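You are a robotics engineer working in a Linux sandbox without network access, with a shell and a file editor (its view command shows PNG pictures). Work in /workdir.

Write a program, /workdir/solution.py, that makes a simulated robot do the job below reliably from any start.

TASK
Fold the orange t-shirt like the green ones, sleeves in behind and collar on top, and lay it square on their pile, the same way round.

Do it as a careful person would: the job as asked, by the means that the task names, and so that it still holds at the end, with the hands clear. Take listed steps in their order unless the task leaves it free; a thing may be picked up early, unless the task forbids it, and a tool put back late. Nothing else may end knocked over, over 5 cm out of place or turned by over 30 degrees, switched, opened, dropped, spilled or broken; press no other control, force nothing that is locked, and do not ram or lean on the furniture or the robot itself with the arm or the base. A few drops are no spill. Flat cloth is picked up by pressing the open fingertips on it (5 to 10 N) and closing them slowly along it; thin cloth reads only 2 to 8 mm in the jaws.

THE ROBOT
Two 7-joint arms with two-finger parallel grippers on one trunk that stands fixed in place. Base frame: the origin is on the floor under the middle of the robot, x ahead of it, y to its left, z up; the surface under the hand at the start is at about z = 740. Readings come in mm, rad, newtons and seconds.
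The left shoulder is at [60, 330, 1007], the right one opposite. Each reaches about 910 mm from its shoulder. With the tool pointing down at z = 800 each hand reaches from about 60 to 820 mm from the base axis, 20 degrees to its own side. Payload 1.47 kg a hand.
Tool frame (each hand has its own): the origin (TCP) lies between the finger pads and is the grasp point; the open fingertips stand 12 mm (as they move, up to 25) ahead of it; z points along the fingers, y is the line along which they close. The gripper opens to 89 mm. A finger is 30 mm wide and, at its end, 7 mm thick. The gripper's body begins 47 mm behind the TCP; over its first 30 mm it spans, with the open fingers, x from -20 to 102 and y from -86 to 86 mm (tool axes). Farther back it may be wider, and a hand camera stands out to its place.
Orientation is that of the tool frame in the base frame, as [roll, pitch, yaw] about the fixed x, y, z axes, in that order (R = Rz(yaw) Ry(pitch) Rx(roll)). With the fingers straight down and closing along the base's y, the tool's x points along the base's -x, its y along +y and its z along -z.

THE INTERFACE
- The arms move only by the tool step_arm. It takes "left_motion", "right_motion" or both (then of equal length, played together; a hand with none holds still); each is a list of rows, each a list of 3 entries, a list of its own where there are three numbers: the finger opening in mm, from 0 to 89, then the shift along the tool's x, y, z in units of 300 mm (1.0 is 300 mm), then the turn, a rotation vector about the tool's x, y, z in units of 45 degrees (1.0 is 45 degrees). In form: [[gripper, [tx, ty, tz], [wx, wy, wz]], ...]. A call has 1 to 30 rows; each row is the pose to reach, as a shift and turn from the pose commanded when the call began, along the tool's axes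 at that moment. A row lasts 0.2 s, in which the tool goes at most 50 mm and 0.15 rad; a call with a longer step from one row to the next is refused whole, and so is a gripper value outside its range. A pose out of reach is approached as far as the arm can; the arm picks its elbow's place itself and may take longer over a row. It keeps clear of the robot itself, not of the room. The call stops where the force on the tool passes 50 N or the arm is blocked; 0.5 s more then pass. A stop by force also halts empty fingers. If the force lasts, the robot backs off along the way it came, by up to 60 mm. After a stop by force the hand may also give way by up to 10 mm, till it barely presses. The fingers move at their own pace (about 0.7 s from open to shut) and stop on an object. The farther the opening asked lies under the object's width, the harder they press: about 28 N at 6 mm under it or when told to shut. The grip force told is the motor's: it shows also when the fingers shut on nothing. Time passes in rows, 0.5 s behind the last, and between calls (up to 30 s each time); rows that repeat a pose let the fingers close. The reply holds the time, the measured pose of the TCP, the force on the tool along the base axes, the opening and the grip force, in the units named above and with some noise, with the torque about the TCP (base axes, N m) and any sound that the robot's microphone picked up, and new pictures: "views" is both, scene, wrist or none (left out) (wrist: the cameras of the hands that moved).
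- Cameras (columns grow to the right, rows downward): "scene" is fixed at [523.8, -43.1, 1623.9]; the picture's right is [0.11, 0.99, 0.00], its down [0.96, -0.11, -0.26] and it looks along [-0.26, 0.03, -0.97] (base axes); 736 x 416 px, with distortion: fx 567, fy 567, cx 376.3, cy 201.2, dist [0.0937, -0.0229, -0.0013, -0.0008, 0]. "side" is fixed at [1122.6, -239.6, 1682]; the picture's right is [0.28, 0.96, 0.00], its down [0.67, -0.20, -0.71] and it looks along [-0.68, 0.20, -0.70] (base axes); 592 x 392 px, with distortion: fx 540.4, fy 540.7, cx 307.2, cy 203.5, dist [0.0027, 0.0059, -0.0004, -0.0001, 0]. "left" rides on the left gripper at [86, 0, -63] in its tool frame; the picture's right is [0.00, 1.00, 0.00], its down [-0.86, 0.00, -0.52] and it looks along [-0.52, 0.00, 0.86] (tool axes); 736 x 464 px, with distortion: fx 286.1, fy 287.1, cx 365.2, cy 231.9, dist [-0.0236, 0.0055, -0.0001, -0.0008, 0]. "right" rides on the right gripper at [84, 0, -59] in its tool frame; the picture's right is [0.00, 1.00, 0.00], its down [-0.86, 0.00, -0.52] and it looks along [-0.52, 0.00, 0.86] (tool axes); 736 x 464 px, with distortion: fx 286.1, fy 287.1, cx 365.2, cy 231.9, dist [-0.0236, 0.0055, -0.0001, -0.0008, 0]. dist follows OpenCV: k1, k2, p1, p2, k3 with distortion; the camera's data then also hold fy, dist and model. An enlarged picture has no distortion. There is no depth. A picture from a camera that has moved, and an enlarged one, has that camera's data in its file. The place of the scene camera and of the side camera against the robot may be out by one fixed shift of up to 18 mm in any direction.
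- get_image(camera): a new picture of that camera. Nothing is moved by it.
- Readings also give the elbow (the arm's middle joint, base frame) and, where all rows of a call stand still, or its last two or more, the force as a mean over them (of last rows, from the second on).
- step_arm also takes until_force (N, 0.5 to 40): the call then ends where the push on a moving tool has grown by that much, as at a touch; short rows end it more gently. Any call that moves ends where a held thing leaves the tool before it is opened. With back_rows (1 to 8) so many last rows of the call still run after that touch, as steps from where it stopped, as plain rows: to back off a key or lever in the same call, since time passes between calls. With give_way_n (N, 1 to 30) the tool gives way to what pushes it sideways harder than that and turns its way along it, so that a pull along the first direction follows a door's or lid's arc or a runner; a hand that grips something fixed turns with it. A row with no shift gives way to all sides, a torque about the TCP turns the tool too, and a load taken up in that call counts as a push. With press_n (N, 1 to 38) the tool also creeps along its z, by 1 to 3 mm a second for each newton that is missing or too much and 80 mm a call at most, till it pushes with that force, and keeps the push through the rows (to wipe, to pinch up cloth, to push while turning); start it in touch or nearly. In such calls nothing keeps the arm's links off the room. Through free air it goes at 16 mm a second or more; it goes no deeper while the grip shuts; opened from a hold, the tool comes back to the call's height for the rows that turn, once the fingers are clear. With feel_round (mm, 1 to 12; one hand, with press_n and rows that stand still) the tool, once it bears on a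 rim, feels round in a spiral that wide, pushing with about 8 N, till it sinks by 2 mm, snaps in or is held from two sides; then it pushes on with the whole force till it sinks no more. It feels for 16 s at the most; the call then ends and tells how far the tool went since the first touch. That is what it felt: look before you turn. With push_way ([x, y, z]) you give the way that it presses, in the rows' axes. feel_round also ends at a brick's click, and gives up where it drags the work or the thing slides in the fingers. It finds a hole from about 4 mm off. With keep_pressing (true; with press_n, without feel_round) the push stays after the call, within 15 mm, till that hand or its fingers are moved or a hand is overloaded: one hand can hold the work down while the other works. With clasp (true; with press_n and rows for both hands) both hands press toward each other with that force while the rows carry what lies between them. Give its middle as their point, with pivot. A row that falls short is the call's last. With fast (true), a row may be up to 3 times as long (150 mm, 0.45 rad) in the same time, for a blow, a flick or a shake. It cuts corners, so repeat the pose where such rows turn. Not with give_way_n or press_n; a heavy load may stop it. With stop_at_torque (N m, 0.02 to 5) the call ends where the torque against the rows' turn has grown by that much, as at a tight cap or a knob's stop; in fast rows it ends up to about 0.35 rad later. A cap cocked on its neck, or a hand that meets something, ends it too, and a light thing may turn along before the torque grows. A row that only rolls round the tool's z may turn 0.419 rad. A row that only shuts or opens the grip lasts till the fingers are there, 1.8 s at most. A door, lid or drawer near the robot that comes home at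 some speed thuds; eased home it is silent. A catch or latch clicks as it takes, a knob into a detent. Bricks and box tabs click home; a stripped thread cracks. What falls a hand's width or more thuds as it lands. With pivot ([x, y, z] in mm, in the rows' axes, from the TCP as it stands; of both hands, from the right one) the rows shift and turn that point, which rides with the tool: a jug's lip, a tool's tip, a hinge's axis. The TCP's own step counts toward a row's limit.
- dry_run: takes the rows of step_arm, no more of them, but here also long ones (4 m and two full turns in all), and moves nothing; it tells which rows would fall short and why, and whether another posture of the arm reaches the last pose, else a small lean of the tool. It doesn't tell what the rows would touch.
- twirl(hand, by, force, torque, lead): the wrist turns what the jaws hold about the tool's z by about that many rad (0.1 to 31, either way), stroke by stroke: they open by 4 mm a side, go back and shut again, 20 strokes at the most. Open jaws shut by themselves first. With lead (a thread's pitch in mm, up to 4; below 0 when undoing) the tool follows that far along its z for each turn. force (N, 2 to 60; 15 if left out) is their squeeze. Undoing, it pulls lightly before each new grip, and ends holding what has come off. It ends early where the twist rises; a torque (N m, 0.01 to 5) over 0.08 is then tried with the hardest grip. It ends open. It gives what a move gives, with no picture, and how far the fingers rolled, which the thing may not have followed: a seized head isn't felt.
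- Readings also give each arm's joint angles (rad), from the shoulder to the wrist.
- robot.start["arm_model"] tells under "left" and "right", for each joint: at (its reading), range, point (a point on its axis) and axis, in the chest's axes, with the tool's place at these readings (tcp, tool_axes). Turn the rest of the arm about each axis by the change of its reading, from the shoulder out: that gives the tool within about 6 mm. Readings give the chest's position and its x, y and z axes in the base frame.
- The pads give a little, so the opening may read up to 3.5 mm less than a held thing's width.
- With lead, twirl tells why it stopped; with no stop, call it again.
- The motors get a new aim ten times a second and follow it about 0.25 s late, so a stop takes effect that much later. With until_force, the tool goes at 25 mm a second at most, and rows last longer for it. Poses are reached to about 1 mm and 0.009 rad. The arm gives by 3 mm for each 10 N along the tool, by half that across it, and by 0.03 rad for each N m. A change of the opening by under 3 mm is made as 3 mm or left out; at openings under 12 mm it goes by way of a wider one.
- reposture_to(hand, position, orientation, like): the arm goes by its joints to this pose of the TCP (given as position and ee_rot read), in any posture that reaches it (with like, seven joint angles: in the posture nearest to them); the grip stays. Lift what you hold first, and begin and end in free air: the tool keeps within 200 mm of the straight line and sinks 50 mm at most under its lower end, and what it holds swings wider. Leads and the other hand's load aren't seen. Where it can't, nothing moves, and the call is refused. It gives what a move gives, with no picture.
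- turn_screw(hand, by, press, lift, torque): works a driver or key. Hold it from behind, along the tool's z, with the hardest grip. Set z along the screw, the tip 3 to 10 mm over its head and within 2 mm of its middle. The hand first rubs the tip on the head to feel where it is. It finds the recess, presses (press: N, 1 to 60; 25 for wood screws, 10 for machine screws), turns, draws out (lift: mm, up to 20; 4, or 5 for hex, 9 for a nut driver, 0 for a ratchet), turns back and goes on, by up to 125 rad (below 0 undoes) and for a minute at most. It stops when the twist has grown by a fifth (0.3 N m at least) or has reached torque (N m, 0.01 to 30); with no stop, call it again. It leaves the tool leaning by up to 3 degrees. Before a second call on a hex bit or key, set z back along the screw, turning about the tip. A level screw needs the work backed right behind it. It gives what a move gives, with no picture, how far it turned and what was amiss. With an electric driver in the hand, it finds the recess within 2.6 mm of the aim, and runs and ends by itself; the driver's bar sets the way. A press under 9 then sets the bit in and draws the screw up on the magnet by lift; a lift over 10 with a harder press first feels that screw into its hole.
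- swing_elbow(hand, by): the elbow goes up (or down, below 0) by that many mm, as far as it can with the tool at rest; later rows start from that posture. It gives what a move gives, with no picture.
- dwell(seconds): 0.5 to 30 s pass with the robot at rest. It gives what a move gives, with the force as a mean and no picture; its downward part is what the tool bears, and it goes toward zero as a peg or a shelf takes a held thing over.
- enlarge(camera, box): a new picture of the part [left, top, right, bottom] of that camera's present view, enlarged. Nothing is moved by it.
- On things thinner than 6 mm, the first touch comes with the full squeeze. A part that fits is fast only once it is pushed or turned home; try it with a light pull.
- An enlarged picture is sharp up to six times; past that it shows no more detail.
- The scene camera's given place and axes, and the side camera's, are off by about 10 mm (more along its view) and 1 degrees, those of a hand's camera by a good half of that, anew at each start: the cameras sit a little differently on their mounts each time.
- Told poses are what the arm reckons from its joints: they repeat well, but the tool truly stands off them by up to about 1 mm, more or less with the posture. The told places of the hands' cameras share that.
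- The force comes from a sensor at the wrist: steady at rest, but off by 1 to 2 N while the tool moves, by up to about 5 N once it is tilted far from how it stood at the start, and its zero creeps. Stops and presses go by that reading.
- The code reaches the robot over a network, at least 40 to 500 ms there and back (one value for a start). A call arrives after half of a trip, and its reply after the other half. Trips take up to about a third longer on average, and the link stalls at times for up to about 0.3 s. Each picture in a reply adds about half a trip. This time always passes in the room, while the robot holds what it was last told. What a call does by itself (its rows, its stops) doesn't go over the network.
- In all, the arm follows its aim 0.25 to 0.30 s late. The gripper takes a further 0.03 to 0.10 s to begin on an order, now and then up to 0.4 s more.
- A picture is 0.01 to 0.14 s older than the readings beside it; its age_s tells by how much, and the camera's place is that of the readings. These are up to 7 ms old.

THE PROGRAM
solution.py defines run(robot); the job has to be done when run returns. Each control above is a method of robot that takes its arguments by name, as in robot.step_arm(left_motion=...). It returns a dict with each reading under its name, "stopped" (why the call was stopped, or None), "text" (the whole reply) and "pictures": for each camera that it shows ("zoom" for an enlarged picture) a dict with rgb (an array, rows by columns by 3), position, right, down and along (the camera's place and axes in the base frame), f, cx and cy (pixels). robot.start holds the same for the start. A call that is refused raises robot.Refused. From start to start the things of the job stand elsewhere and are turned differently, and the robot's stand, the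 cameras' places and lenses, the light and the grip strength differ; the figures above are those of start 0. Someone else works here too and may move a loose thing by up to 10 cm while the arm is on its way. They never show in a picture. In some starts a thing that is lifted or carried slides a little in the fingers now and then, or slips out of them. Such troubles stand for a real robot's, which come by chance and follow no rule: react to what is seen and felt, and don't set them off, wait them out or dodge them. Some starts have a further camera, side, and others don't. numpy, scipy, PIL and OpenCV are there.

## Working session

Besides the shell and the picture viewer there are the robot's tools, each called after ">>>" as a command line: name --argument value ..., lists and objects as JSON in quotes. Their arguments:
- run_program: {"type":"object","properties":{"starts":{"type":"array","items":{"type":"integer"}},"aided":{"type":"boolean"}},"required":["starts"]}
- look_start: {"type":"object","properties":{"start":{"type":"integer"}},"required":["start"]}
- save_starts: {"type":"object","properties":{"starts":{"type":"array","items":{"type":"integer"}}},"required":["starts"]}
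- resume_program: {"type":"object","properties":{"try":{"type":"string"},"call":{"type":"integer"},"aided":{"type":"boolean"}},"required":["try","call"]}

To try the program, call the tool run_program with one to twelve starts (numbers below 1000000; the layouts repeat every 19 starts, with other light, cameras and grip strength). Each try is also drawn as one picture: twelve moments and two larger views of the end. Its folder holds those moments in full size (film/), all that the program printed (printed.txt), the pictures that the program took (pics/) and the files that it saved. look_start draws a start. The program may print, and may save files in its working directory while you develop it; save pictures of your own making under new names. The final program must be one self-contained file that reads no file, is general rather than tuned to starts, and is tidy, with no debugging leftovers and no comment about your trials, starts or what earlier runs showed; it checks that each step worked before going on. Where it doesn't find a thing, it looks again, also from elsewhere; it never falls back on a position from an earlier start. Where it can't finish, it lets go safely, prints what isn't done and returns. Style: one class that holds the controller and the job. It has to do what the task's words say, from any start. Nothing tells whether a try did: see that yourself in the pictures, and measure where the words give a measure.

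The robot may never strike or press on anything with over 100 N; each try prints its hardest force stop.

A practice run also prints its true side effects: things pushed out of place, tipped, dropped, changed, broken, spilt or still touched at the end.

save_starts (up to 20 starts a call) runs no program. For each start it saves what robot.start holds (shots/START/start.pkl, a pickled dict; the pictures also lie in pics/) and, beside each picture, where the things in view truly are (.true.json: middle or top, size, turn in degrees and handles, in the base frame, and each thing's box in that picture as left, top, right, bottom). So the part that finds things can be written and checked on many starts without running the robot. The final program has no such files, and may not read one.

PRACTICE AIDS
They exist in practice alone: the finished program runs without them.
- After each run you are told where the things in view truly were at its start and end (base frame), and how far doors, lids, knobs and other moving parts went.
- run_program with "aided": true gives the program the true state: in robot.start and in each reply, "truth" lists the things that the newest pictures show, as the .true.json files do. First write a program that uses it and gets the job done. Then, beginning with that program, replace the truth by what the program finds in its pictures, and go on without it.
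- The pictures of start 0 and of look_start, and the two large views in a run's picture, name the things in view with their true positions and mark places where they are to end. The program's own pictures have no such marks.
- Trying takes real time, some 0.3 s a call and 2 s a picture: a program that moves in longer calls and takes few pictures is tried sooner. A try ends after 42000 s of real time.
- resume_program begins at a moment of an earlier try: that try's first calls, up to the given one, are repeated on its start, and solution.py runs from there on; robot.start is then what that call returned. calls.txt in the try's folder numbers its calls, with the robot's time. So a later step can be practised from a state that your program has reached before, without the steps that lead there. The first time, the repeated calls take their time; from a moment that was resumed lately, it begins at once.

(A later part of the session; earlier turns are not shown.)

View /workdir/viz/a.png

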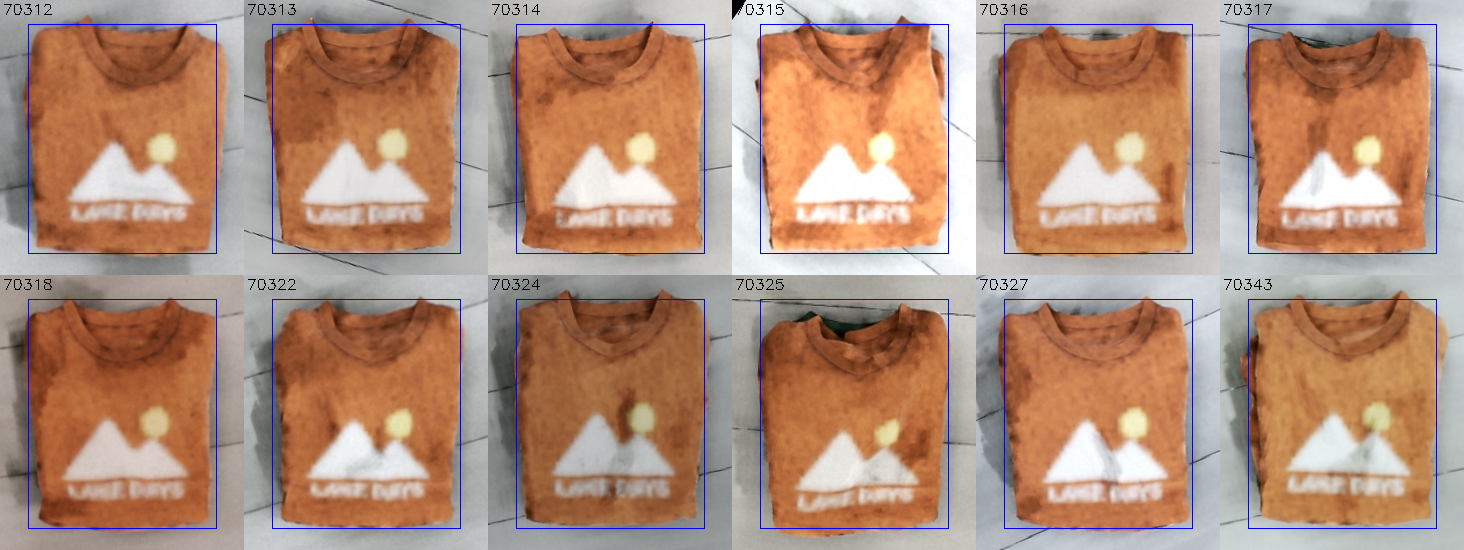

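```bash
cd /workdir; ls -d */ | head -50; ls -d *028* */028* 2>/dev/null | head -20; cmp solution.py dev/main.py && echo same; wc -l solution.py
```

```text
__pycache__/
dev/
old/
pics/
runs/
shots/
start0/
viz/
runs/028_start70312
runs/028_start70313
runs/028_start70314
runs/028_start70315
runs/028_start70316
runs/028_start70317
runs/028_start70318
runs/028_start70322
runs/028_start70324
runs/028_start70325
runs/028_start70327
runs/028_start70343
same
746 solution.py
```

```bash
cd /workdir; cat solution.py | sed -n 1,420p
```

```text
"""Fold the orange t-shirt like the green ones and lay it on their pile.

The shirt lies face up. Each side is pinched along its fold line, lifted until it hangs
and laid down over itself, which tucks side and sleeve in behind. The strip that is left
is pinched across its middle, so that it hangs in half, and is laid on the pile from the
collar end to the fold.

Lengths are in mm and angles in degrees. A frame is (x, y, heading) on the table; in it,
u runs from a garment's near edge toward its collar and v to the left.
"""
import cv2
import numpy as np
from scipy.optimize import least_squares
from scipy.spatial import cKDTree
from scipy.spatial.transform import Rotation

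TABLE = 740.0
TIP = 25.0                      # shut fingertips ahead of the TCP
EMPTY = 1.5                     # jaws that read less hold nothing
LEAST_AREA = 8000.0             # of a patch that counts as a garment
DOWN = np.diag([-1.0, 1.0, -1.0])
BASE = np.zeros(3)
SIDE = {'left': 1, 'right': -1}


def turn(axis, degrees):
    return Rotation.from_euler(axis, degrees, degrees=True).as_matrix()


def to_base(frame, points):
    return np.asarray(points, float) @ turn('z', frame[2])[:2, :2].T + frame[:2]


def to_frame(frame, points):
    return (np.asarray(points, float) - frame[:2]) @ turn('z', frame[2])[:2, :2]


def shifted(frame, u=0.0, v=0.0, heading=0.0):
    return np.r_[to_base(frame, [u, v]), frame[2] + heading]


def camera_axes(picture):
    return np.array([picture[key] for key in ('right', 'down', 'along')], float).T


def hand_pose(frame, u, v, z, spin, lean=0.0, pitch=0.0):
    """The TCP's pose with the fingertips at (u, v, z), leaning toward +v, pitched toward +u."""
    axes = turn('z', frame[2]) @ turn('y', -pitch) @ turn('x', lean) @ turn('z', spin) @ DOWN
    return np.r_[to_base(frame, [u, v]), z] - TIP * axes[:, 2], axes


class ShirtFolder:
    """The controller and the job. A step that cannot be made good raises RuntimeError."""

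    CLOTH = TABLE + 5           # height of the shirt's outline on the table
    DRAW = 45.0                 # the first fold is drawn this far past its line
    LAST_DRAW = -8.0            # the second only just gets taut, or it would unroll the first
    HAND_ROOM = 130.0           # what a leaning hand needs beside a fold
    FOLD_LOSS = 14.0            # length that the cross fold's bend takes up
    GRIP_INSET = 29.0           # the strip is pinched this far inside its edges
    GRIP_LEAN = 20.0
    ALL_LAYERS = 4.65           # a pinch of the strip that reads less has missed the tucked-in side
    LAY_LEAN = 33.0
    GATHER = 17.0               # each hand moves in by this, as the hanging ends tend to spread
    PILE_RIM = 4.5              # the pile's dark rim, which is not in its outline
    SIZE_TOLERANCE = 25.0
    STICK_TOLERANCE = 15.0

    def __init__(self, robot):
        self.robot = robot
        self.state = robot.start
        self.arms = robot.start['arm_model']
        self.chest = np.array(robot.start['chest position'], float)
        self.opening = {hand: 89.0 for hand in SIDE}
        self.cameras = {}               # each hand camera's place and axes in its tool frame
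        for hand in SIDE:
            place, axes = self.pose(hand)
            picture = robot.start['pictures'][hand]
            self.cameras[hand] = axes.T @ (picture['position'] - place), axes.T @ camera_axes(picture)
        eye, axes = self.cameras['right']
        picture = robot.start['pictures']['right']
        top_row = np.arctan2(-axes[0, 2], axes[2, 2]) - np.arctan(picture['cy'] / picture['f'])
        fingertips = np.arctan2(eye[0] - 15, 12 - eye[2])
        self.camera_tilt = np.degrees(top_row + fingertips) / 2     # of the view's clear middle
        self.mount = np.zeros(6)        # correction of the right camera: turn (rad), shift
        self.shirt = self.outline = None                # the orange shirt's frame, its outline in it
        self.length = self.half_span = None             # of the open shirt
        self.pile = self.pile_outline = self.pile_length = self.pile_width = None
        self.pile_top = TABLE + 40
        self.to_do = ['fold in the first side', 'fold in the second side', 'lay it square on the pile']

    # ------------------------------------------------------------------ kinematics

    def forward(self, hand, joints):
        """The TCP's place and axes, and each joint's point and axis."""
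        arm = self.arms[hand]
        points = np.array(arm['point']) + self.chest
        axes = np.array(arm['axis'])
        turns = Rotation.from_rotvec(axes * (joints - arm['at'])[:, None]).as_matrix()
        rot, shift = np.eye(3), np.zeros(3)
        for i in range(7):
            point = rot @ points[i] + shift
            axes[i] = rot @ axes[i]
            rot = rot @ turns[i]
            shift = point - rot @ points[i]
            points[i] = point
        tool = rot @ np.array(arm['tool_axes']).T
        return rot @ (arm['tcp'] + self.chest) + shift, tool, points, axes

    def posture(self, hand, pose):
        """Elbow-up joint angles for a pose, and by how much they miss it."""
        place, tool = pose
        low, high = np.array(self.arms[hand]['range']).T
        shoulder = self.arms[hand]['point'][0] + self.chest
        bearing = -SIDE[hand] * np.arctan2(place[1] - shoulder[1], place[0] - shoulder[0])
        seed = np.array([bearing - 0.3, 0.4, 0.3, 1.9, 0.0, 1.0, 0.0])
        pull = 0.3 * np.array([1, 0.1, 1, 0, 0.3, 0, 0])
        joints = seed.copy()
        for step in range(40):
            tcp, rot, points, axes = self.forward(hand, joints)
            error = np.r_[(place - tcp) / 300, Rotation.from_matrix(tool @ rot.T).as_rotvec()]
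            jacobian = np.vstack([np.cross(axes, tcp - points).T / 300, axes.T])
            inverse = jacobian.T @ np.linalg.inv(jacobian @ jacobian.T + 1e-3 * np.eye(6))
            change = inverse @ error
            if step < 30:
                change += (np.eye(7) - inverse @ jacobian) @ (pull * (seed - joints))
            joints += change * 0.3 / max(0.3, np.abs(change).max())
            joints[6] = (joints[6] + np.pi) % (2 * np.pi) - np.pi
            joints[:6] = np.clip(joints, low + 0.03, high - 0.03)[:6]
        return joints, 300 * np.linalg.norm(error)

    def strain(self, hand, pose):
        """0 for a pose well within reach and clear of the other arm's base, else more."""
        joints, miss = self.posture(hand, pose)
        wrist = self.forward(hand, joints)[2][[4, 6]]
        other = self.arms['left' if hand == 'right' else 'right']['point'][0] + self.chest
        gap = np.linalg.norm(wrist[:, :2] - other[:2], axis=1).min()
        bend = max(0.0, 0.95 - joints[3], joints[3] - 2.95)
        return max(0.0, miss - 2) + 50 * bend + max(0.0, 180 - gap)

    def easiest(self, hand, options, poses):
        """The first option whose poses are all easy to reach, else the least strained."""
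        strains = []
        for option in options:
            strains.append(sum(self.strain(hand, pose) for pose in poses(option)))
            if strains[-1] == 0:
                break
        return options[int(np.argmin(strains))]

    # ---------------------------------------------------------------------- motion

    def pose(self, hand):
        return (np.array(self.state[hand + '_position'], float),
                Rotation.from_euler('xyz', self.state[hand + '_ee_rot']).as_matrix())

    def play(self, paths, **options):
        """Run (place, axes, opening) rows for one or both hands; False if cut short."""
        for first in range(0, len(next(iter(paths.values()))), 30):
            motions = {}
            for hand, path in paths.items():
                place, axes = self.pose(hand)
                motions[hand + '_motion'] = [
                    [float(opening), (axes.T @ (p - place) / 300).tolist(),
                     (Rotation.from_matrix(axes.T @ r).as_rotvec() / (np.pi / 4)).tolist()]
                    for p, r, opening in path[first:first + 30]]
                self.opening[hand] = motions[hand + '_motion'][-1][0]
            self.state = self.robot.step_arm(**motions, **options)
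            misses = [np.linalg.norm(self.pose(hand)[0] - path[first:first + 30][-1][0])
                      for hand, path in paths.items()]
            if self.state['stopped'] or (max(misses) > 20 and 'press_n' not in options):
                return False
        return True

    def move(self, routes, opening=None, step=40.0, **options):
        """Take the hands through their lists of poses together, in straight lines."""
        paths = {hand: [] for hand in routes}
        last = {hand: self.pose(hand) for hand in routes}
        for goals in zip(*routes.values()):
            legs = {hand: (goal[0] - last[hand][0], Rotation.from_matrix(last[hand][1].T @ goal[1]))
                    for hand, goal in zip(routes, goals)}
            rows = int(np.ceil(max(max(np.linalg.norm(shift) / step, rot.magnitude() / 0.12, 1)
                                   for shift, rot in legs.values())))
            for hand, (shift, rot) in legs.items():
                place, axes = last[hand]
                width = self.opening[hand] if opening is None else opening
                paths[hand] += [(place + shift * f, axes @ Rotation.from_rotvec(rot.as_rotvec() * f).as_matrix(), width)
                                for f in np.arange(1, rows + 1) / rows]
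            last = dict(zip(routes, goals))
        return self.play(paths, **options)

    def set_opening(self, hands, opening):
        self.play({hand: [(*self.pose(hand), opening)] for hand in hands})

    def travel(self, hand, pose):
        """Bring an empty hand to a pose in free air, with the elbow up."""
        try:
            self.state = self.robot.reposture_to(
                hand=hand, position=pose[0].tolist(), like=self.posture(hand, pose)[0].tolist(),
                orientation=Rotation.from_matrix(pose[1]).as_euler('xyz').tolist())
        except self.robot.Refused:
            self.move({hand: [pose]})
        return np.linalg.norm(self.pose(hand)[0] - pose[0]) < 10

    def park(self, hand):
        self.travel(hand, hand_pose(BASE, 400, 430 * SIDE[hand], TABLE + 280, 135))

    def holds(self, hand, least=EMPTY):
        return least < self.state[hand + '_gripper_width'] < 20

    def pinch(self, opening, least=EMPTY):
        """Press the open fingertips on the cloth and shut them slowly along it.

        A hand that comes out with less than `least` in its jaws tries again, pressing harder.
        """
        widths = [opening] * 4 + list(np.arange(opening - 4.5, 12, -4.5)) + [0.0, 0.0]
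        hands = list(SIDE)
        for force in (7, 9, 10):
            self.play({hand: [(*self.pose(hand), width) for width in widths] for hand in hands}, press_n=force)
            hands = [hand for hand in SIDE if not self.holds(hand, least)]
            if not hands or force == 10:
                break
            raised = {hand: [(self.pose(hand)[0] + [0, 0, 8], self.pose(hand)[1])] for hand in hands}
            self.move(raised)
            self.set_opening(hands, opening)
        return all(self.holds(hand) for hand in SIDE)

    def carry(self, routes, step):
        """Move with the cloth in both hands; False if that was cut short or a hand lost it."""
        return self.move(routes, step=step) and all(self.holds(hand) for hand in SIDE)

    def let_go(self):
        """Set down what the hands hold, open them and lift them straight up."""
        for hand in SIDE:
            place, axes = self.pose(hand)
            if self.holds(hand) and place[2] > TABLE + 60:
                self.move({hand: [(np.r_[place[:2], TABLE + 60], axes)]}, step=10, until_force=4)
        self.set_opening(SIDE, 40)
        self.rise()

    def rise(self):
        """Lift and open the hands; one that the other arm blocks goes up and ahead."""
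        for ahead in (0, 60):
            for hand in SIDE:
                place, axes = self.pose(hand)
                if place[2] < TABLE + 160:
                    self.move({hand: [(np.array([place[0] + ahead, place[1], TABLE + 190]), axes)]})
        self.set_opening(SIDE, 89)

    # ---------------------------------------------------------------------- seeing

    @staticmethod
    def colour_mask(rgb, colour):
        hsv = cv2.cvtColor(rgb, cv2.COLOR_RGB2HSV)
        grey = (hsv[..., 1] < 70) & (hsv[..., 2] > 90) & (hsv[..., 2] < 250)
        white = np.median(rgb[grey], axis=0) if grey.mean() > 0.05 else np.ones(3)
        image = cv2.GaussianBlur((rgb * (white.mean() / white)).astype(np.float32), (0, 0), 0.8)
        red, green, blue = np.moveaxis(image, -1, 0)
        total = red + green + blue + 30
        if colour == 'orange':
            mask = ((red - np.maximum(green, blue)) / total > 0.11) & (red > 65)
        else:
            mask = (green - np.maximum(red, 0.9 * blue)) / total > 0.06
            if mask.any():      # the lit top of the pile, without its dark sides
                mask &= green > 0.55 * np.percentile(green[mask], 70)
        return cv2.morphologyEx(mask.astype(np.uint8), cv2.MORPH_OPEN, np.ones((3, 3), np.uint8))

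    def blind_spots(self, picture, camera):
        """Where an edge says nothing of the cloth: the picture's rim and the hand's fingers."""
        blind = np.ones(picture['rgb'].shape[:2], np.uint8)
        blind[4:-4, 4:-4] = 0
        if camera in SIDE:
            eye, axes = self.cameras[camera]
            half = self.state[camera + '_gripper_width'] / 2
            parts = [[[x, side * y, z] for x in (-22, 22) for z, outer in ((TIP + 4, 16), (-30, 45))
                      for y in (half - 8, half + outer)] for side in (1, -1)]
            parts.append([[x, y, -40] for x in (-30, 40) for y in (-90, 90)])
            for corners in parts:
                seen = (corners - eye) @ axes
                pixels = seen[:, :2] / seen[:, 2:] * picture['f'] + [picture['cx'], picture['cy']]
                cv2.fillConvexPoly(blind, cv2.convexHull(pixels.astype(np.int32)), 1)
        return blind > 0

    def on_plane(self, view, z, mount=None):
        """Where a view's rays meet the height z."""
        if mount is None:
            mount = self.mount if view['camera'] == 'right' else np.zeros(6)
        rays = view['rays'] @ (view['axes'] @ Rotation.from_rotvec(mount[:3]).as_matrix()).T
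        eye = view['eye'] + view['axes'] @ mount[3:]
        return eye[:2] + rays[:, :2] * ((z - eye[2]) / np.minimum(rays[:, 2:], -1e-3))

    def view(self, camera, colour, picture=None):
        """The rays to the outline of the largest patch of that colour on the table."""
        picture = picture or self.robot.get_image(camera=camera)['pictures'][camera]
        lens = np.array([[picture['f'], 0, picture['cx']],
                         [0, picture.get('fy', picture['f']), picture['cy']], [0, 0, 1]])
        distortion = np.array(picture.get('dist', np.zeros(5)), float)
        blind = self.blind_spots(picture, camera)
        best = {'camera': camera, 'eye': np.array(picture['position'], float), 'axes': camera_axes(picture),
                'rays': np.zeros((0, 3)), 'area': 0.0, 'middle': None, 'whole': False}
        if colour == 'green':
            blind |= cv2.dilate(self.colour_mask(picture['rgb'], 'orange'), np.ones((15, 15), np.uint8)) > 0
        mask = self.colour_mask(picture['rgb'], colour)
        for contour in cv2.findContours(mask, cv2.RETR_EXTERNAL, cv2.CHAIN_APPROX_NONE)[0]:
            if cv2.contourArea(contour) < 600:
                continue
            flat = cv2.undistortPoints(contour.astype(np.float32), lens, distortion)[:, 0]
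            rays = np.c_[flat, np.ones(len(flat))]
            patch = cv2.moments(self.on_plane({**best, 'rays': rays}, TABLE).astype(np.float32))
            x, y = np.array([patch['m10'], patch['m01']]) / max(patch['m00'], 1)
            if patch['m00'] > best['area'] and 120 < x < 900 and abs(y) < 750:
                clear = ~blind[contour[:, 0, 1], contour[:, 0, 0]]
                best.update(rays=rays[clear], area=patch['m00'], middle=np.array([x, y]), whole=clear.all())
        return best

    def look(self, colour, spot, spin, height):
        """The right camera's view from straight over a spot, as near that height as it gets."""
        eye = self.cameras['right'][0]

        def over(rise):
            axes = turn('z', spin) @ turn('y', self.camera_tilt) @ DOWN
            return np.r_[spot, TABLE + rise] - axes @ eye, axes
        rise = self.easiest('right', np.arange(height, 280, -40), lambda rise: [over(rise)])
        self.travel('right', over(rise))
        return self.view('right', colour)

    def find(self, colour):
        """Roughly where the cloth of that colour lies."""
        best = max((self.view(camera, colour) for camera in ('scene', 'right')), key=lambda view: view['area'])
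        spots = [(450, -50), (420, -400), (420, 150), (560, -200)]
        while best['area'] < LEAST_AREA:
            if not spots:
                raise RuntimeError(f'no {colour} shirt is to be seen')
            best = self.look(colour, np.array(spots.pop(0)), -135, 520)
        return best['middle']

    def shirt_views(self, spot):
        """Two views that show the shirt's whole outline between them."""
        first = self.look('orange', spot - [20, 40], -90, 490)
        if first['area'] < LEAST_AREA:
            first = self.look('orange', self.find('orange') - [20, 40], -90, 490)
        if first['area'] < LEAST_AREA:
            raise RuntimeError('the orange shirt is not to be seen')
        return [first, self.look('orange', first['middle'] - [0, 60], 180, 490)]

    def calibrate(self, views):
        """Correct the right camera's mount so that its views of the flat shirt agree."""
        spread = np.array([0.007] * 3 + [5.0] * 3)

        def disagreement(scaled):
            outlines = [self.on_plane(view, self.CLOTH, scaled * spread) for view in views]
            return np.concatenate([cKDTree(own).query(other[::6])[0].clip(0, 30)
                                   for own in outlines for other in outlines if other is not own])
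        fit = least_squares(lambda scaled: np.r_[disagreement(scaled), 2 * scaled], np.zeros(6),
                            loss='cauchy', f_scale=4, max_nfev=40)
        agreed = np.percentile(disagreement(fit.x), 40) < 2.5 and np.abs(fit.x).max() < 6
        if agreed:
            self.mount = fit.x * spread
        return agreed

    # ------------------------------------------------------------------- measuring

    @staticmethod
    def mirror_frame(outline):
        """The frame of a shirt lying open, on its line of symmetry and its hem."""
        tree, few = cKDTree(outline), outline[::10]
        middle = (outline.min(axis=0) + outline.max(axis=0)) / 2

        def axis(guess):
            return shifted(np.r_[middle, guess[1]], v=guess[0])

        def mismatch(guess):
            return tree.query(to_base(axis(guess), to_frame(axis(guess), few) * [1, -1]))[0]
        guesses = [(offset, heading) for offset in range(-80, 81, 10) for heading in range(-48, 49, 4)]
        guess = min(guesses, key=lambda guess: mismatch(guess).clip(0, 30).mean())
        fit = least_squares(mismatch, guess, loss='cauchy', f_scale=4)
        u, v = to_frame(axis(fit.x), outline).T
        hem = np.median(u[u < u.min() + 20])
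        is_open = np.median(fit.fun) < 4 and u[np.abs(v).argmax()] > (hem + u.max()) / 2
        return shifted(axis(fit.x), u=hem) if is_open else None

    @staticmethod
    def register(model, outline, guess):
        """The frame in which the model's points lie on the outline, and the share that do."""
        tree = cKDTree(outline)

        def gaps(frame):
            return tree.query(to_base(frame, model[::6]))[0]
        guesses = [shifted(guess, u, v) for u in range(-100, 101, 20) for v in range(-100, 101, 20)]
        guess = min(guesses, key=lambda frame: gaps(frame).clip(0, 40).mean())
        for scale in (15, 4):
            guess = least_squares(gaps, guess, loss='cauchy', f_scale=scale, x_scale=[1, 1, 0.2]).x
        return guess, np.mean(gaps(guess) < 10)

    @staticmethod
    def side_line(points, side, length):
        """(slope, offset) of a folded side, from the outline in the garment's frame."""
        u, v = points.T
        chosen = (side * v > 30) & (u > 0.1 * length) & (u < 0.78 * length)
        if chosen.sum() < 20:
            raise RuntimeError('a side of the garment is not to be seen')
        return np.polyfit(u[chosen], v[chosen], 1)

    def square_up(self, outline, heading):
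        """The frame, length and mean width of a folded garment."""
        frame = np.array([0, 0, heading])
        for _ in range(3):
            points = to_frame(frame, outline)
            low, high = points.min(axis=0), points.max(axis=0)
            frame = shifted(frame, low[0], (low[1] + high[1]) / 2)
            u, v = to_frame(frame, outline).T
            left, right = (self.side_line(np.c_[u, v], side, u.max()) for side in (1, -1))
            slope, offset = (left + right) / 2
            near = np.median(u[(np.abs(v) < 60) & (u < 40)])
            frame = shifted(frame, near, offset, np.degrees(np.arctan(slope)))
        length = to_frame(frame, outline)[:, 0].max()
        return frame, length, np.polyval(left - right, length / 2)

    @staticmethod
    def collar_ends(outline):
        """The collar's left and right end, which stand farthest along a garment."""
```

```bash
cd /workdir; cat solution.py | sed -n 420,746p
```

```text
        """The collar's left and right end, which stand farthest along a garment."""
        u, v = outline.T
        middle = (v.min() + v.max()) / 2
        return np.array([outline[np.argmax(np.where(side * (v - middle) > 15, u, -np.inf))] for side in (1, -1)])

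    def has_moved(self, hand, colour, frame, outline, z):
        """The new frame of a garment, if that hand's camera shows it away from its place."""
        seen = self.on_plane(self.view(hand, colour), z)
        seen = to_frame(frame, seen[np.linalg.norm(seen - self.pose(hand)[0][:2], axis=1) < 330])
        if len(seen) < 150:
            return None
        share_in_place = np.mean(cKDTree(outline).query(seen)[0] < 10)
        back, share = self.register(seen, outline, BASE)
        distance = np.linalg.norm(to_base(back, seen) - seen, axis=1).mean()
        if share < 0.7 or share < share_in_place + 0.15 or distance < 20:
            return None
        return shifted(frame, *to_frame(back, [0, 0]), -back[2])

    def survey_shirt(self):
        """Calibrate on the open shirt and measure it."""
        self.park('left')
        for _ in range(3):
            views = self.shirt_views(self.find('orange'))
            aside = self.look('orange', views[0]['middle'] - [60, 230], 120, 330)
            if aside['area'] > LEAST_AREA and self.calibrate(views + [aside]):
                outline = np.vstack([self.on_plane(view, self.CLOTH) for view in views])
                self.shirt = self.mirror_frame(outline)
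                if self.shirt is not None:
                    self.outline = to_frame(self.shirt, outline)
                    self.length, self.half_span = np.abs(self.outline).max(axis=0)
                    return
        raise RuntimeError('the orange shirt does not lie open with its hem toward the robot')

    def relocate(self, guess, model):
        """Find the shirt again, by the part of its outline that has kept its shape."""
        self.park('left')
        for attempt in range(3):
            spot = self.find('orange') if attempt else to_base(guess, [self.length / 2, 0])
            outline = np.vstack([self.on_plane(view, self.CLOTH) for view in self.shirt_views(spot)])
            frame, share = self.register(model, outline, guess)
            if share > 0.7:
                self.shirt, self.outline = frame, to_frame(frame, outline)
                return
            guess = np.r_[guess[:2] + outline.mean(axis=0) - to_base(guess, [self.length / 2, 0]), frame[2]]
        raise RuntimeError('the orange shirt is rumpled')

    def survey_pile(self):
        """Measure the top shirt of the pile, from straight above it."""
        spot = self.find('green') if self.pile is None else to_base(self.pile, [self.pile_length / 2, 0])
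        for spin in (-90, -90, -90, -135, -135, -135):
            view = self.look('green', spot, spin, 390)
            if view['area'] < LEAST_AREA:
                spot = self.find('green')
                continue
            outline = self.on_plane(view, self.pile_top - 10)
            middle, _, angle = cv2.minAreaRect(outline.astype(np.float32))

            def raggedness(heading):
                u, v = to_frame(np.r_[middle, heading], outline).T
                return np.std(u[(u > u.max() - 45) & (np.abs(v) < 0.8 * v.max())])
            collar = max(((angle + quarter + 180) % 360 - 180 for quarter in (0, 90, 180, 270)), key=raggedness)
            if view['whole'] and np.linalg.norm(middle - spot) < 30 and abs(collar) < 75:
                self.pile, self.pile_length, self.pile_width = self.square_up(outline, collar)
                self.pile_outline = to_frame(self.pile, outline)
                return
            spot = np.array(middle)
        raise RuntimeError('the pile is not to be seen whole, with its collars away from the robot')

    def feel_pile_top(self):
        """Touch the pile to learn its height, and measure it anew at that height."""
        def over(z):
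            return hand_pose(self.pile, self.pile_length / 2, 0, z, -135)
        for _ in range(3):
            self.travel('right', over(TABLE + 170))
            self.move({'right': [over(TABLE + 110)]}, opening=0)
            self.move({'right': [over(TABLE + 5)]}, step=4, until_force=4)
            top = self.pose('right')[0][2] - TIP
            self.move({'right': [over(TABLE + 170)]})
            self.set_opening(['right'], 89)
            touched = TABLE + 12 < top < TABLE + 100
            if touched:
                self.pile_top = top
            self.survey_pile()
            if touched:
                return
        raise RuntimeError('the top of the pile is not to be felt')

    # --------------------------------------------------------------------- folding

    def fold_line(self):
        """The (u, v) at which a side is pinched, at the hem and at the shoulder."""
        half = self.pile_width / 2
        u, v = self.outline.T
        shoulder = u[np.abs(np.abs(v) - half) < 4].max()
        return np.array([[22, half + 0.5], [shoulder - 23, half - 2.5]])

    def room_to_pile(self, side):
        """How far the shirt can be drawn to that side before the hands come near the pile."""
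        u, v = to_frame(self.shirt, to_base(self.pile, self.pile_outline)).T
        beside = (u > -30) & (side * v > 0)
        return np.min(side * v[beside], initial=np.inf) - self.pile_width / 2 - self.HAND_ROOM

    def first_fold(self):
        """Which side goes first, and how far it is drawn past its line.

        The draw smooths the fold and takes the shirt along. That is used to bring the shirt
        before the robot, and to make room for the second fold.
        """
        side = -1 if self.shirt[1] > 0 else 1
        if self.room_to_pile(side) < 0:
            side = -side
        wanted = max(self.DRAW, -side * self.shirt[1] - 15, self.LAST_DRAW - self.room_to_pile(-side))
        return side, max(0.0, min(wanted, self.room_to_pile(side)))

    def fold_side(self, side, line, draw):
        """Pinch one side on its line, lift it till it hangs and lay it down over itself."""
        far, near = ('left', 'right') if side > 0 else ('right', 'left')
        spots = {}
        for hand, (u, v) in zip((near, far), line):
            beside = self.outline[np.abs(self.outline[:, 0] - u) < 15, 1]
            spots[hand] = u, min(v, np.max(side * beside, initial=0) - 8)
        flap = self.half_span - line[1][1]
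        lift = flap - 10 if draw < 0 else flap + 15     # the second lift leaves the first fold lying
        path = {'hover': (0, 150, 0), 'touch': (0, 2, 0), 'up': (-10, 33, 0), 'hang': (10 - flap, lift, 1),
                'low': (min(draw, self.DRAW) - 10, 20, 1), 'down': (draw, 13, 1), 'out': (draw + 35, 30, 1),
                'off': (draw + 35, 150, 0.3)}           # outward, upward, share of the lean

        def pose(hand, name, tilt):
            (u, v), (outward, rise, leaning), (lean, pitch) = spots[hand], path[name], tilt
            taut = 2.5 * leaning * (1 if hand == far else -1)
            return hand_pose(self.shirt, u + taut, side * (v + outward), TABLE + rise + 15 * np.sin(np.radians(pitch)),
                             180, -side * lean * leaning, pitch)

        def best_tilt(hand):
            room = cKDTree(self.pile_outline).query(to_frame(self.pile, pose(hand, 'down', (0, 0))[0][:2]))[0]
            leans = (35, 25, 15, 5) if room > self.HAND_ROOM + 10 else (15, 5)
            options = sorted(((lean, pitch) for lean in leans for pitch in (0, 10, 20, 30)),
                             key=lambda tilt: tilt[1] - tilt[0])
            return self.easiest(hand, options,
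                                lambda tilt: [pose(hand, name, tilt) for name in ('touch', 'hang', 'out')])
        tilts = {hand: best_tilt(hand) for hand in SIDE}

        def routes(*names):
            return {hand: [pose(hand, name, tilts[hand]) for name in names] for hand in SIDE}
        if not self.hover(routes('hover')):
            return False
        self.move(routes('hover', 'touch'), opening=36)
        if not self.pinch(36):
            self.let_go()
            return False
        self.carry(routes('up', 'hang'), 20)
        laid = self.carry(routes('low', 'down'), 17)
        self.set_opening(SIDE, 20)
        self.move(routes('out'), step=12)
        self.move(routes('off'))
        self.rise()
        return laid

    def hover(self, routes):
        """Bring both hands over the shirt; False if they do not get there or it has been moved."""
        arrived = [self.travel(hand, routes[hand][0]) for hand in ('right', 'left')]
        if not arrived[0]:
            arrived[0] = self.travel('right', routes['right'][0])
        return all(arrived) and self.has_moved('right', 'orange', self.shirt, self.outline, self.CLOTH) is None

    def tuck_in(self, side, line, draw):
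        """Fold a side in behind, until nothing of it shows beyond its line."""
        for _ in range(4):
            kept = self.outline[side * self.outline[:, 1] < 50]
            drawn = self.fold_side(side, line, draw)
            self.relocate(shifted(self.shirt, v=side * (draw + 10) * drawn), kept)
            u, v = self.outline.T
            beyond = side * v - line[:, 1].mean()
            along = (side * v > 0) & (u > 40) & (u < line[1, 0] - 20)
            if beyond.max() < 25 and np.median(beyond[along]) > -25:
                self.to_do.pop(0)
                return
            draw = min(draw, self.DRAW)
        raise RuntimeError('a side of the shirt does not stay folded in')

    # -------------------------------------------------------------------- stacking

    def laying_route(self, hand, grip, hang):
        """One hand's poses from over the pile's collar end, down to its near end and away."""
        def pose(u, rise, tilt, inward):
            return hand_pose(self.pile, u, SIDE[hand] * (grip - inward), self.pile_top + rise, 90,
                             -SIDE[hand] * tilt[0], tilt[1])
        begin, end, lean = self.pile_length, 19, self.LAY_LEAN
        far = self.easiest(hand, [(lean, 40), (lean, 47), (lean + 5, 52), (lean + 10, 60)],
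                           lambda tilt: [pose(begin, hang + rise, tilt, self.GATHER) for rise in (25, 0)])
        near = self.easiest(hand, [(lean, 10), (lean, 0), (lean + 6, 0), (lean + 12, -10)],
                            lambda tilt: [pose(end, 24, tilt, 0)])
        middle, halfway = (begin + end) / 2, np.add(far, near) / 2
        return [pose(middle, hang + 35, halfway, self.GATHER),
                pose(begin, hang + 25, far, self.GATHER), pose(begin, hang, far, self.GATHER),
                pose(middle - 15, hang / 2 + 20, halfway, 0.6 * self.GATHER),
                pose(end + 4, 36, near, -1), pose(end, 24, near, -1),
                pose(end - 3, 52, near, -8), pose(end + 60, 150, near, -30)]

    def stack(self):
        """Pinch the strip across its middle and lay it on the pile; False if it was left lying."""
        strip, length, width = self.square_up(to_base(self.shirt, self.outline), self.shirt[2])
        fold = (length + self.length) / 2 - self.pile_length - self.FOLD_LOSS
        hang = self.pile_length - 4
        grip = width / 2 - self.GRIP_INSET

        def at_strip(rise, inward=0.0, pitch=0):
            return {hand: [hand_pose(strip, fold, SIDE[hand] * (grip - inward), TABLE + rise, 90,
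                                     -SIDE[hand] * self.GRIP_LEAN, pitch)] for hand in SIDE}

        def laying(first, last):
            return {hand: route[first:last] for hand, route in routes.items()}
        routes = {hand: self.laying_route(hand, grip, hang) for hand in SIDE}
        if not self.hover(at_strip(160, -60)):
            return False
        self.move(at_strip(80), opening=44)
        self.move(at_strip(6 + 15 * np.sin(np.radians(self.GRIP_LEAN))))
        if not (self.pinch(44, self.ALL_LAYERS) and self.carry(at_strip(50), 20)):
            self.let_go()
            return False
        if not (self.carry(at_strip(self.pile_top - TABLE + hang + 35, self.GATHER, 15), 20)
                and self.carry(laying(0, 1), 30)):
            raise RuntimeError('the shirt did not get to the pile in both hands')
        moved = self.has_moved('left', 'green', self.pile, self.pile_outline, self.pile_top - 10)
        if moved is not None:
            self.pile = moved
            routes = {hand: self.laying_route(hand, grip, hang) for hand in SIDE}
        self.carry(laying(1, 2), 20)
        self.carry(laying(2, 6), 20)
        if max(self.pose(hand)[0][2] for hand in SIDE) > self.pile_top + 80:
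            raise RuntimeError('the hands did not get down to the pile')
        self.set_opening(SIDE, 30)
        self.move(laying(6, 8), step=15)
        self.rise()
        self.park('left')
        return True

    def measure_stacked(self):
        """The stacked shirt's outline in the pile's frame."""
        for spin in (-90, -135, 180):
            view = self.look('orange', to_base(self.pile, [self.pile_length / 2, 0]), spin, 410)
            if view['area'] > LEAST_AREA and view['whole']:
                return to_frame(self.pile, self.on_plane(view, self.pile_top + 18))
        raise RuntimeError('the shirt is not to be seen on the pile')

    def bulge(self, outline, side):
        """The u of a side's outermost point, how far out that lies, and how far most of the side."""
        u, out = outline[:, 0], side * outline[:, 1]
        along = (out > 50) & (u > 15) & (u < self.pile_length - 25)
        if not along.any():
            raise RuntimeError('the shirt lies beside the pile')
        return u[out.argmax()], out.max(), np.median(out[along])

    def pat(self, side, u, scoop):
        """Push a side in at u with the open fingers; a scoop first lifts what hangs over the edge."""
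        def pose(outward, rise, spin):
            return hand_pose(self.pile, u, side * (edge + outward), self.pile_top + rise, spin, -side * 15)
        u, edge = np.clip(u, 40, self.pile_length - 60), self.pile_width / 2 + self.PILE_RIM
        low = max(-16, TABLE + 12 - self.pile_top) if scoop else 7
        stroke = [(27, low), (21, 2), (-7, 5)] if scoop else [(-7, low)]
        spin = self.easiest('right', (90, -90)[::-side], lambda spin: [pose(70, 130, spin), pose(0, low, spin)])
        if self.travel('right', pose(70, 130, spin)):
            self.move({'right': [pose(70, 130, spin), pose(70, low, spin)]}, opening=40 if scoop else 50)
            self.move({'right': [pose(*point, spin) for point in stroke]}, step=9)
            self.move({'right': [pose(50, 15, spin), pose(60, 130, spin)]}, step=20)
            self.rise()

    def tidy(self):
        """Pat in what bulges at the sides."""
        half = self.pile_width / 2 + self.PILE_RIM
        outline = self.measure_stacked()
        for scoop in (False, True, False):
            for side in (1, -1):
                u, outermost, edge = self.bulge(outline, side)
                if outermost > np.clip(edge + 11, half + 3, half + 9):
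                    self.pat(side, u, scoop)
                    outline = self.measure_stacked()
        self.check_stacked(outline)

    def check_stacked(self, outline):
        """Hold the shirt, as the right camera sees it now, against the pile."""
        half = self.pile_width / 2 + self.PILE_RIM
        low, high = outline.min(axis=0), outline.max(axis=0)
        edges = np.r_[[-self.PILE_RIM, -half] - low, high - [self.pile_length + self.PILE_RIM, half]]
        bare = to_frame(self.pile, self.on_plane(self.view('right', 'green'), self.pile_top - 10))
        off = max(np.abs(np.r_[edges, edges[:2] + edges[2:]]).max(), np.r_[low - bare, bare - high].max(initial=0))
        if off > self.SIZE_TOLERANCE:
            raise RuntimeError(f'the shirt is {off:.0f} mm off the size or the edges of the pile')
        for side in (1, -1):
            _, outermost, edge = self.bulge(outline, side)
            if outermost - min(edge, half) > self.STICK_TOLERANCE:
                raise RuntimeError('something sticks out at a side of the shirt')
        collar, wanted = (self.collar_ends(points)[:, 1] for points in (outline, self.pile_outline))
        if np.ptp(collar) < 0.8 * np.ptp(wanted) or abs(collar.mean() - wanted.mean()) > self.SIZE_TOLERANCE:
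            raise RuntimeError('the collar does not show whole in the middle')
        self.to_do.pop(0)

    # ------------------------------------------------------------------------- job

    def do_job(self):
        self.survey_shirt()
        self.survey_pile()
        self.feel_pile_top()
        line = self.fold_line()
        side, draw = self.first_fold()
        self.tuck_in(side, line - [0, 2], draw)
        self.tuck_in(-side, line, self.LAST_DRAW)
        for _ in range(4):
            self.survey_pile()
            if self.stack():
                return self.tidy()
            self.relocate(self.shirt, self.outline)
        raise RuntimeError('the folded strip cannot be picked up')

    def run(self):
        try:
            self.do_job()
            print('The orange shirt lies folded on the pile.')
        except (RuntimeError, self.robot.Refused) as trouble:
            print(f'Stopped: {trouble}. Not done: {", ".join(self.to_do)}.')
            self.let_go()
        for hand in SIDE:
            self.park(hand)


def run(robot):
    ShirtFolder(robot).run()
```

```bash
cd /workdir; ls runs/028_start70325 runs/028_start70325/film runs/028_start70325/pics | head -100; cat runs/028_start70325/printed.txt; cat dev/verify.py
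```

```text
runs/028_start70325:
calls.txt
film
film.png
pics
printed.txt
solution.py

runs/028_start70325/film:
00_0s.png
01_9s.png
02_24s.png
03_39s.png
04_60s.png
05_73s.png
06_93s.png
07_105s.png
08_119s.png
09_139s.png
10_169s.png
11_182s.png

runs/028_start70325/pics:
000_left.json
000_left.png
000_right.json
000_right.png
000_scene.json
000_scene.png
000_side.json
000_side.png
002_scene.json
002_scene.png
003_right.json
003_right.png
005_right.json
005_right.png
008_right.json
008_right.png
010_right.json
010_right.png
011_scene.json
011_scene.png
012_right.json
012_right.png
014_right.json
014_right.png
017_right.json
017_right.png
019_right.json
019_right.png
028_right.json
028_right.png
032_right.json
032_right.png
047_right.json
047_right.png
049_right.json
049_right.png
053_right.json
053_right.png
069_right.json
069_right.png
071_right.json
071_right.png
074_right.json
074_right.png
078_right.json
078_right.png
091_left.json
091_left.png
100_right.json
100_right.png
101_right.json
101_right.png
The orange shirt lies folded on the pile.
# measures clean runs from their pictures: verify.py RUN -> table + viz/a.png
from off4 import *
import cv2
tiles=[]
for d in sorted(glob.glob(f'/workdir/runs/{sys.argv[1]}_start*'),key=lambda d:int(d.split('start')[-1])):
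    s=ShirtFolder(R); s.pile_top=781.; C=[rect.load(f) for f in sorted(glob.glob(d+'/pics/*_right.png'))]
    ov=[w for w in (s.view('right','orange',c) for c in C[1:6] if c['position'][2]>1030) if w['area']>100000]
    s.calibrate(ov[-3:])
    from layouts import L
    l=L[int(d.split('start')[-1])%19]
    G=[w for w in (s.view('right','green',c) for c in C if np.linalg.norm(c['position'][:2]-l['pc'])<45 and c['position'][2]>1050) if w['whole'] and w['area']>30000]
    s.pile,s.pile_length,s.pile_width=s.square_up(s.on_plane(G[-1],771),l['pyaw'])
    c=C[-1]; o=to_frame(s.pile,s.on_plane(s.view('right','orange',c),799)); u,v=o.T
    box=np.array([s.pile_length/2-114.5,s.pile_length/2+114.5])
    h=s.collar_ends(o); st=[s.bulge(o,k) for k in (1,-1)]
    print(d.split('/')[-1],'size %.0fx%.0f'%(np.ptp(v),np.ptp(u)),'edges near %.0f far %.0f left %.0f right %.0f'%(box[0]-u.min(),u.max()-box[1],v.max()-94.5,-v.min()-94.5),'stick %.0f %.0f'%tuple(a[1]-a[2] for a in st),'collar %.0f w%.0f'%(h[:,1].mean(),np.ptp(h[:,1])),open(d+'/printed.txt').read().strip()[:60])
    A=camera_axes(c); c['position']=c['position']+A@s.mount[3:]; c['right'],c['down'],c['along']=(A@Rotation.from_rotvec(s.mount[:3]).as_matrix()).T
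    b=rect.top(c,799,s.pile[:2],s.pile[2],(-25,250),(-122,122),1,grid=False)
    cv2.rectangle(b,(122-94,250-226),(122+94,250+3),(255,0,0),1); cv2.putText(b,d.split('start')[-1],(2,14),0,.5,(0,0,0),1); tiles.append(b)
while len(tiles)%6: tiles.append(tiles[0]*0)
cv2.imwrite('/workdir/viz/a.png',np.vstack([np.hstack(tiles[i:i+6]) for i in range(0,len(tiles),6)]))
```

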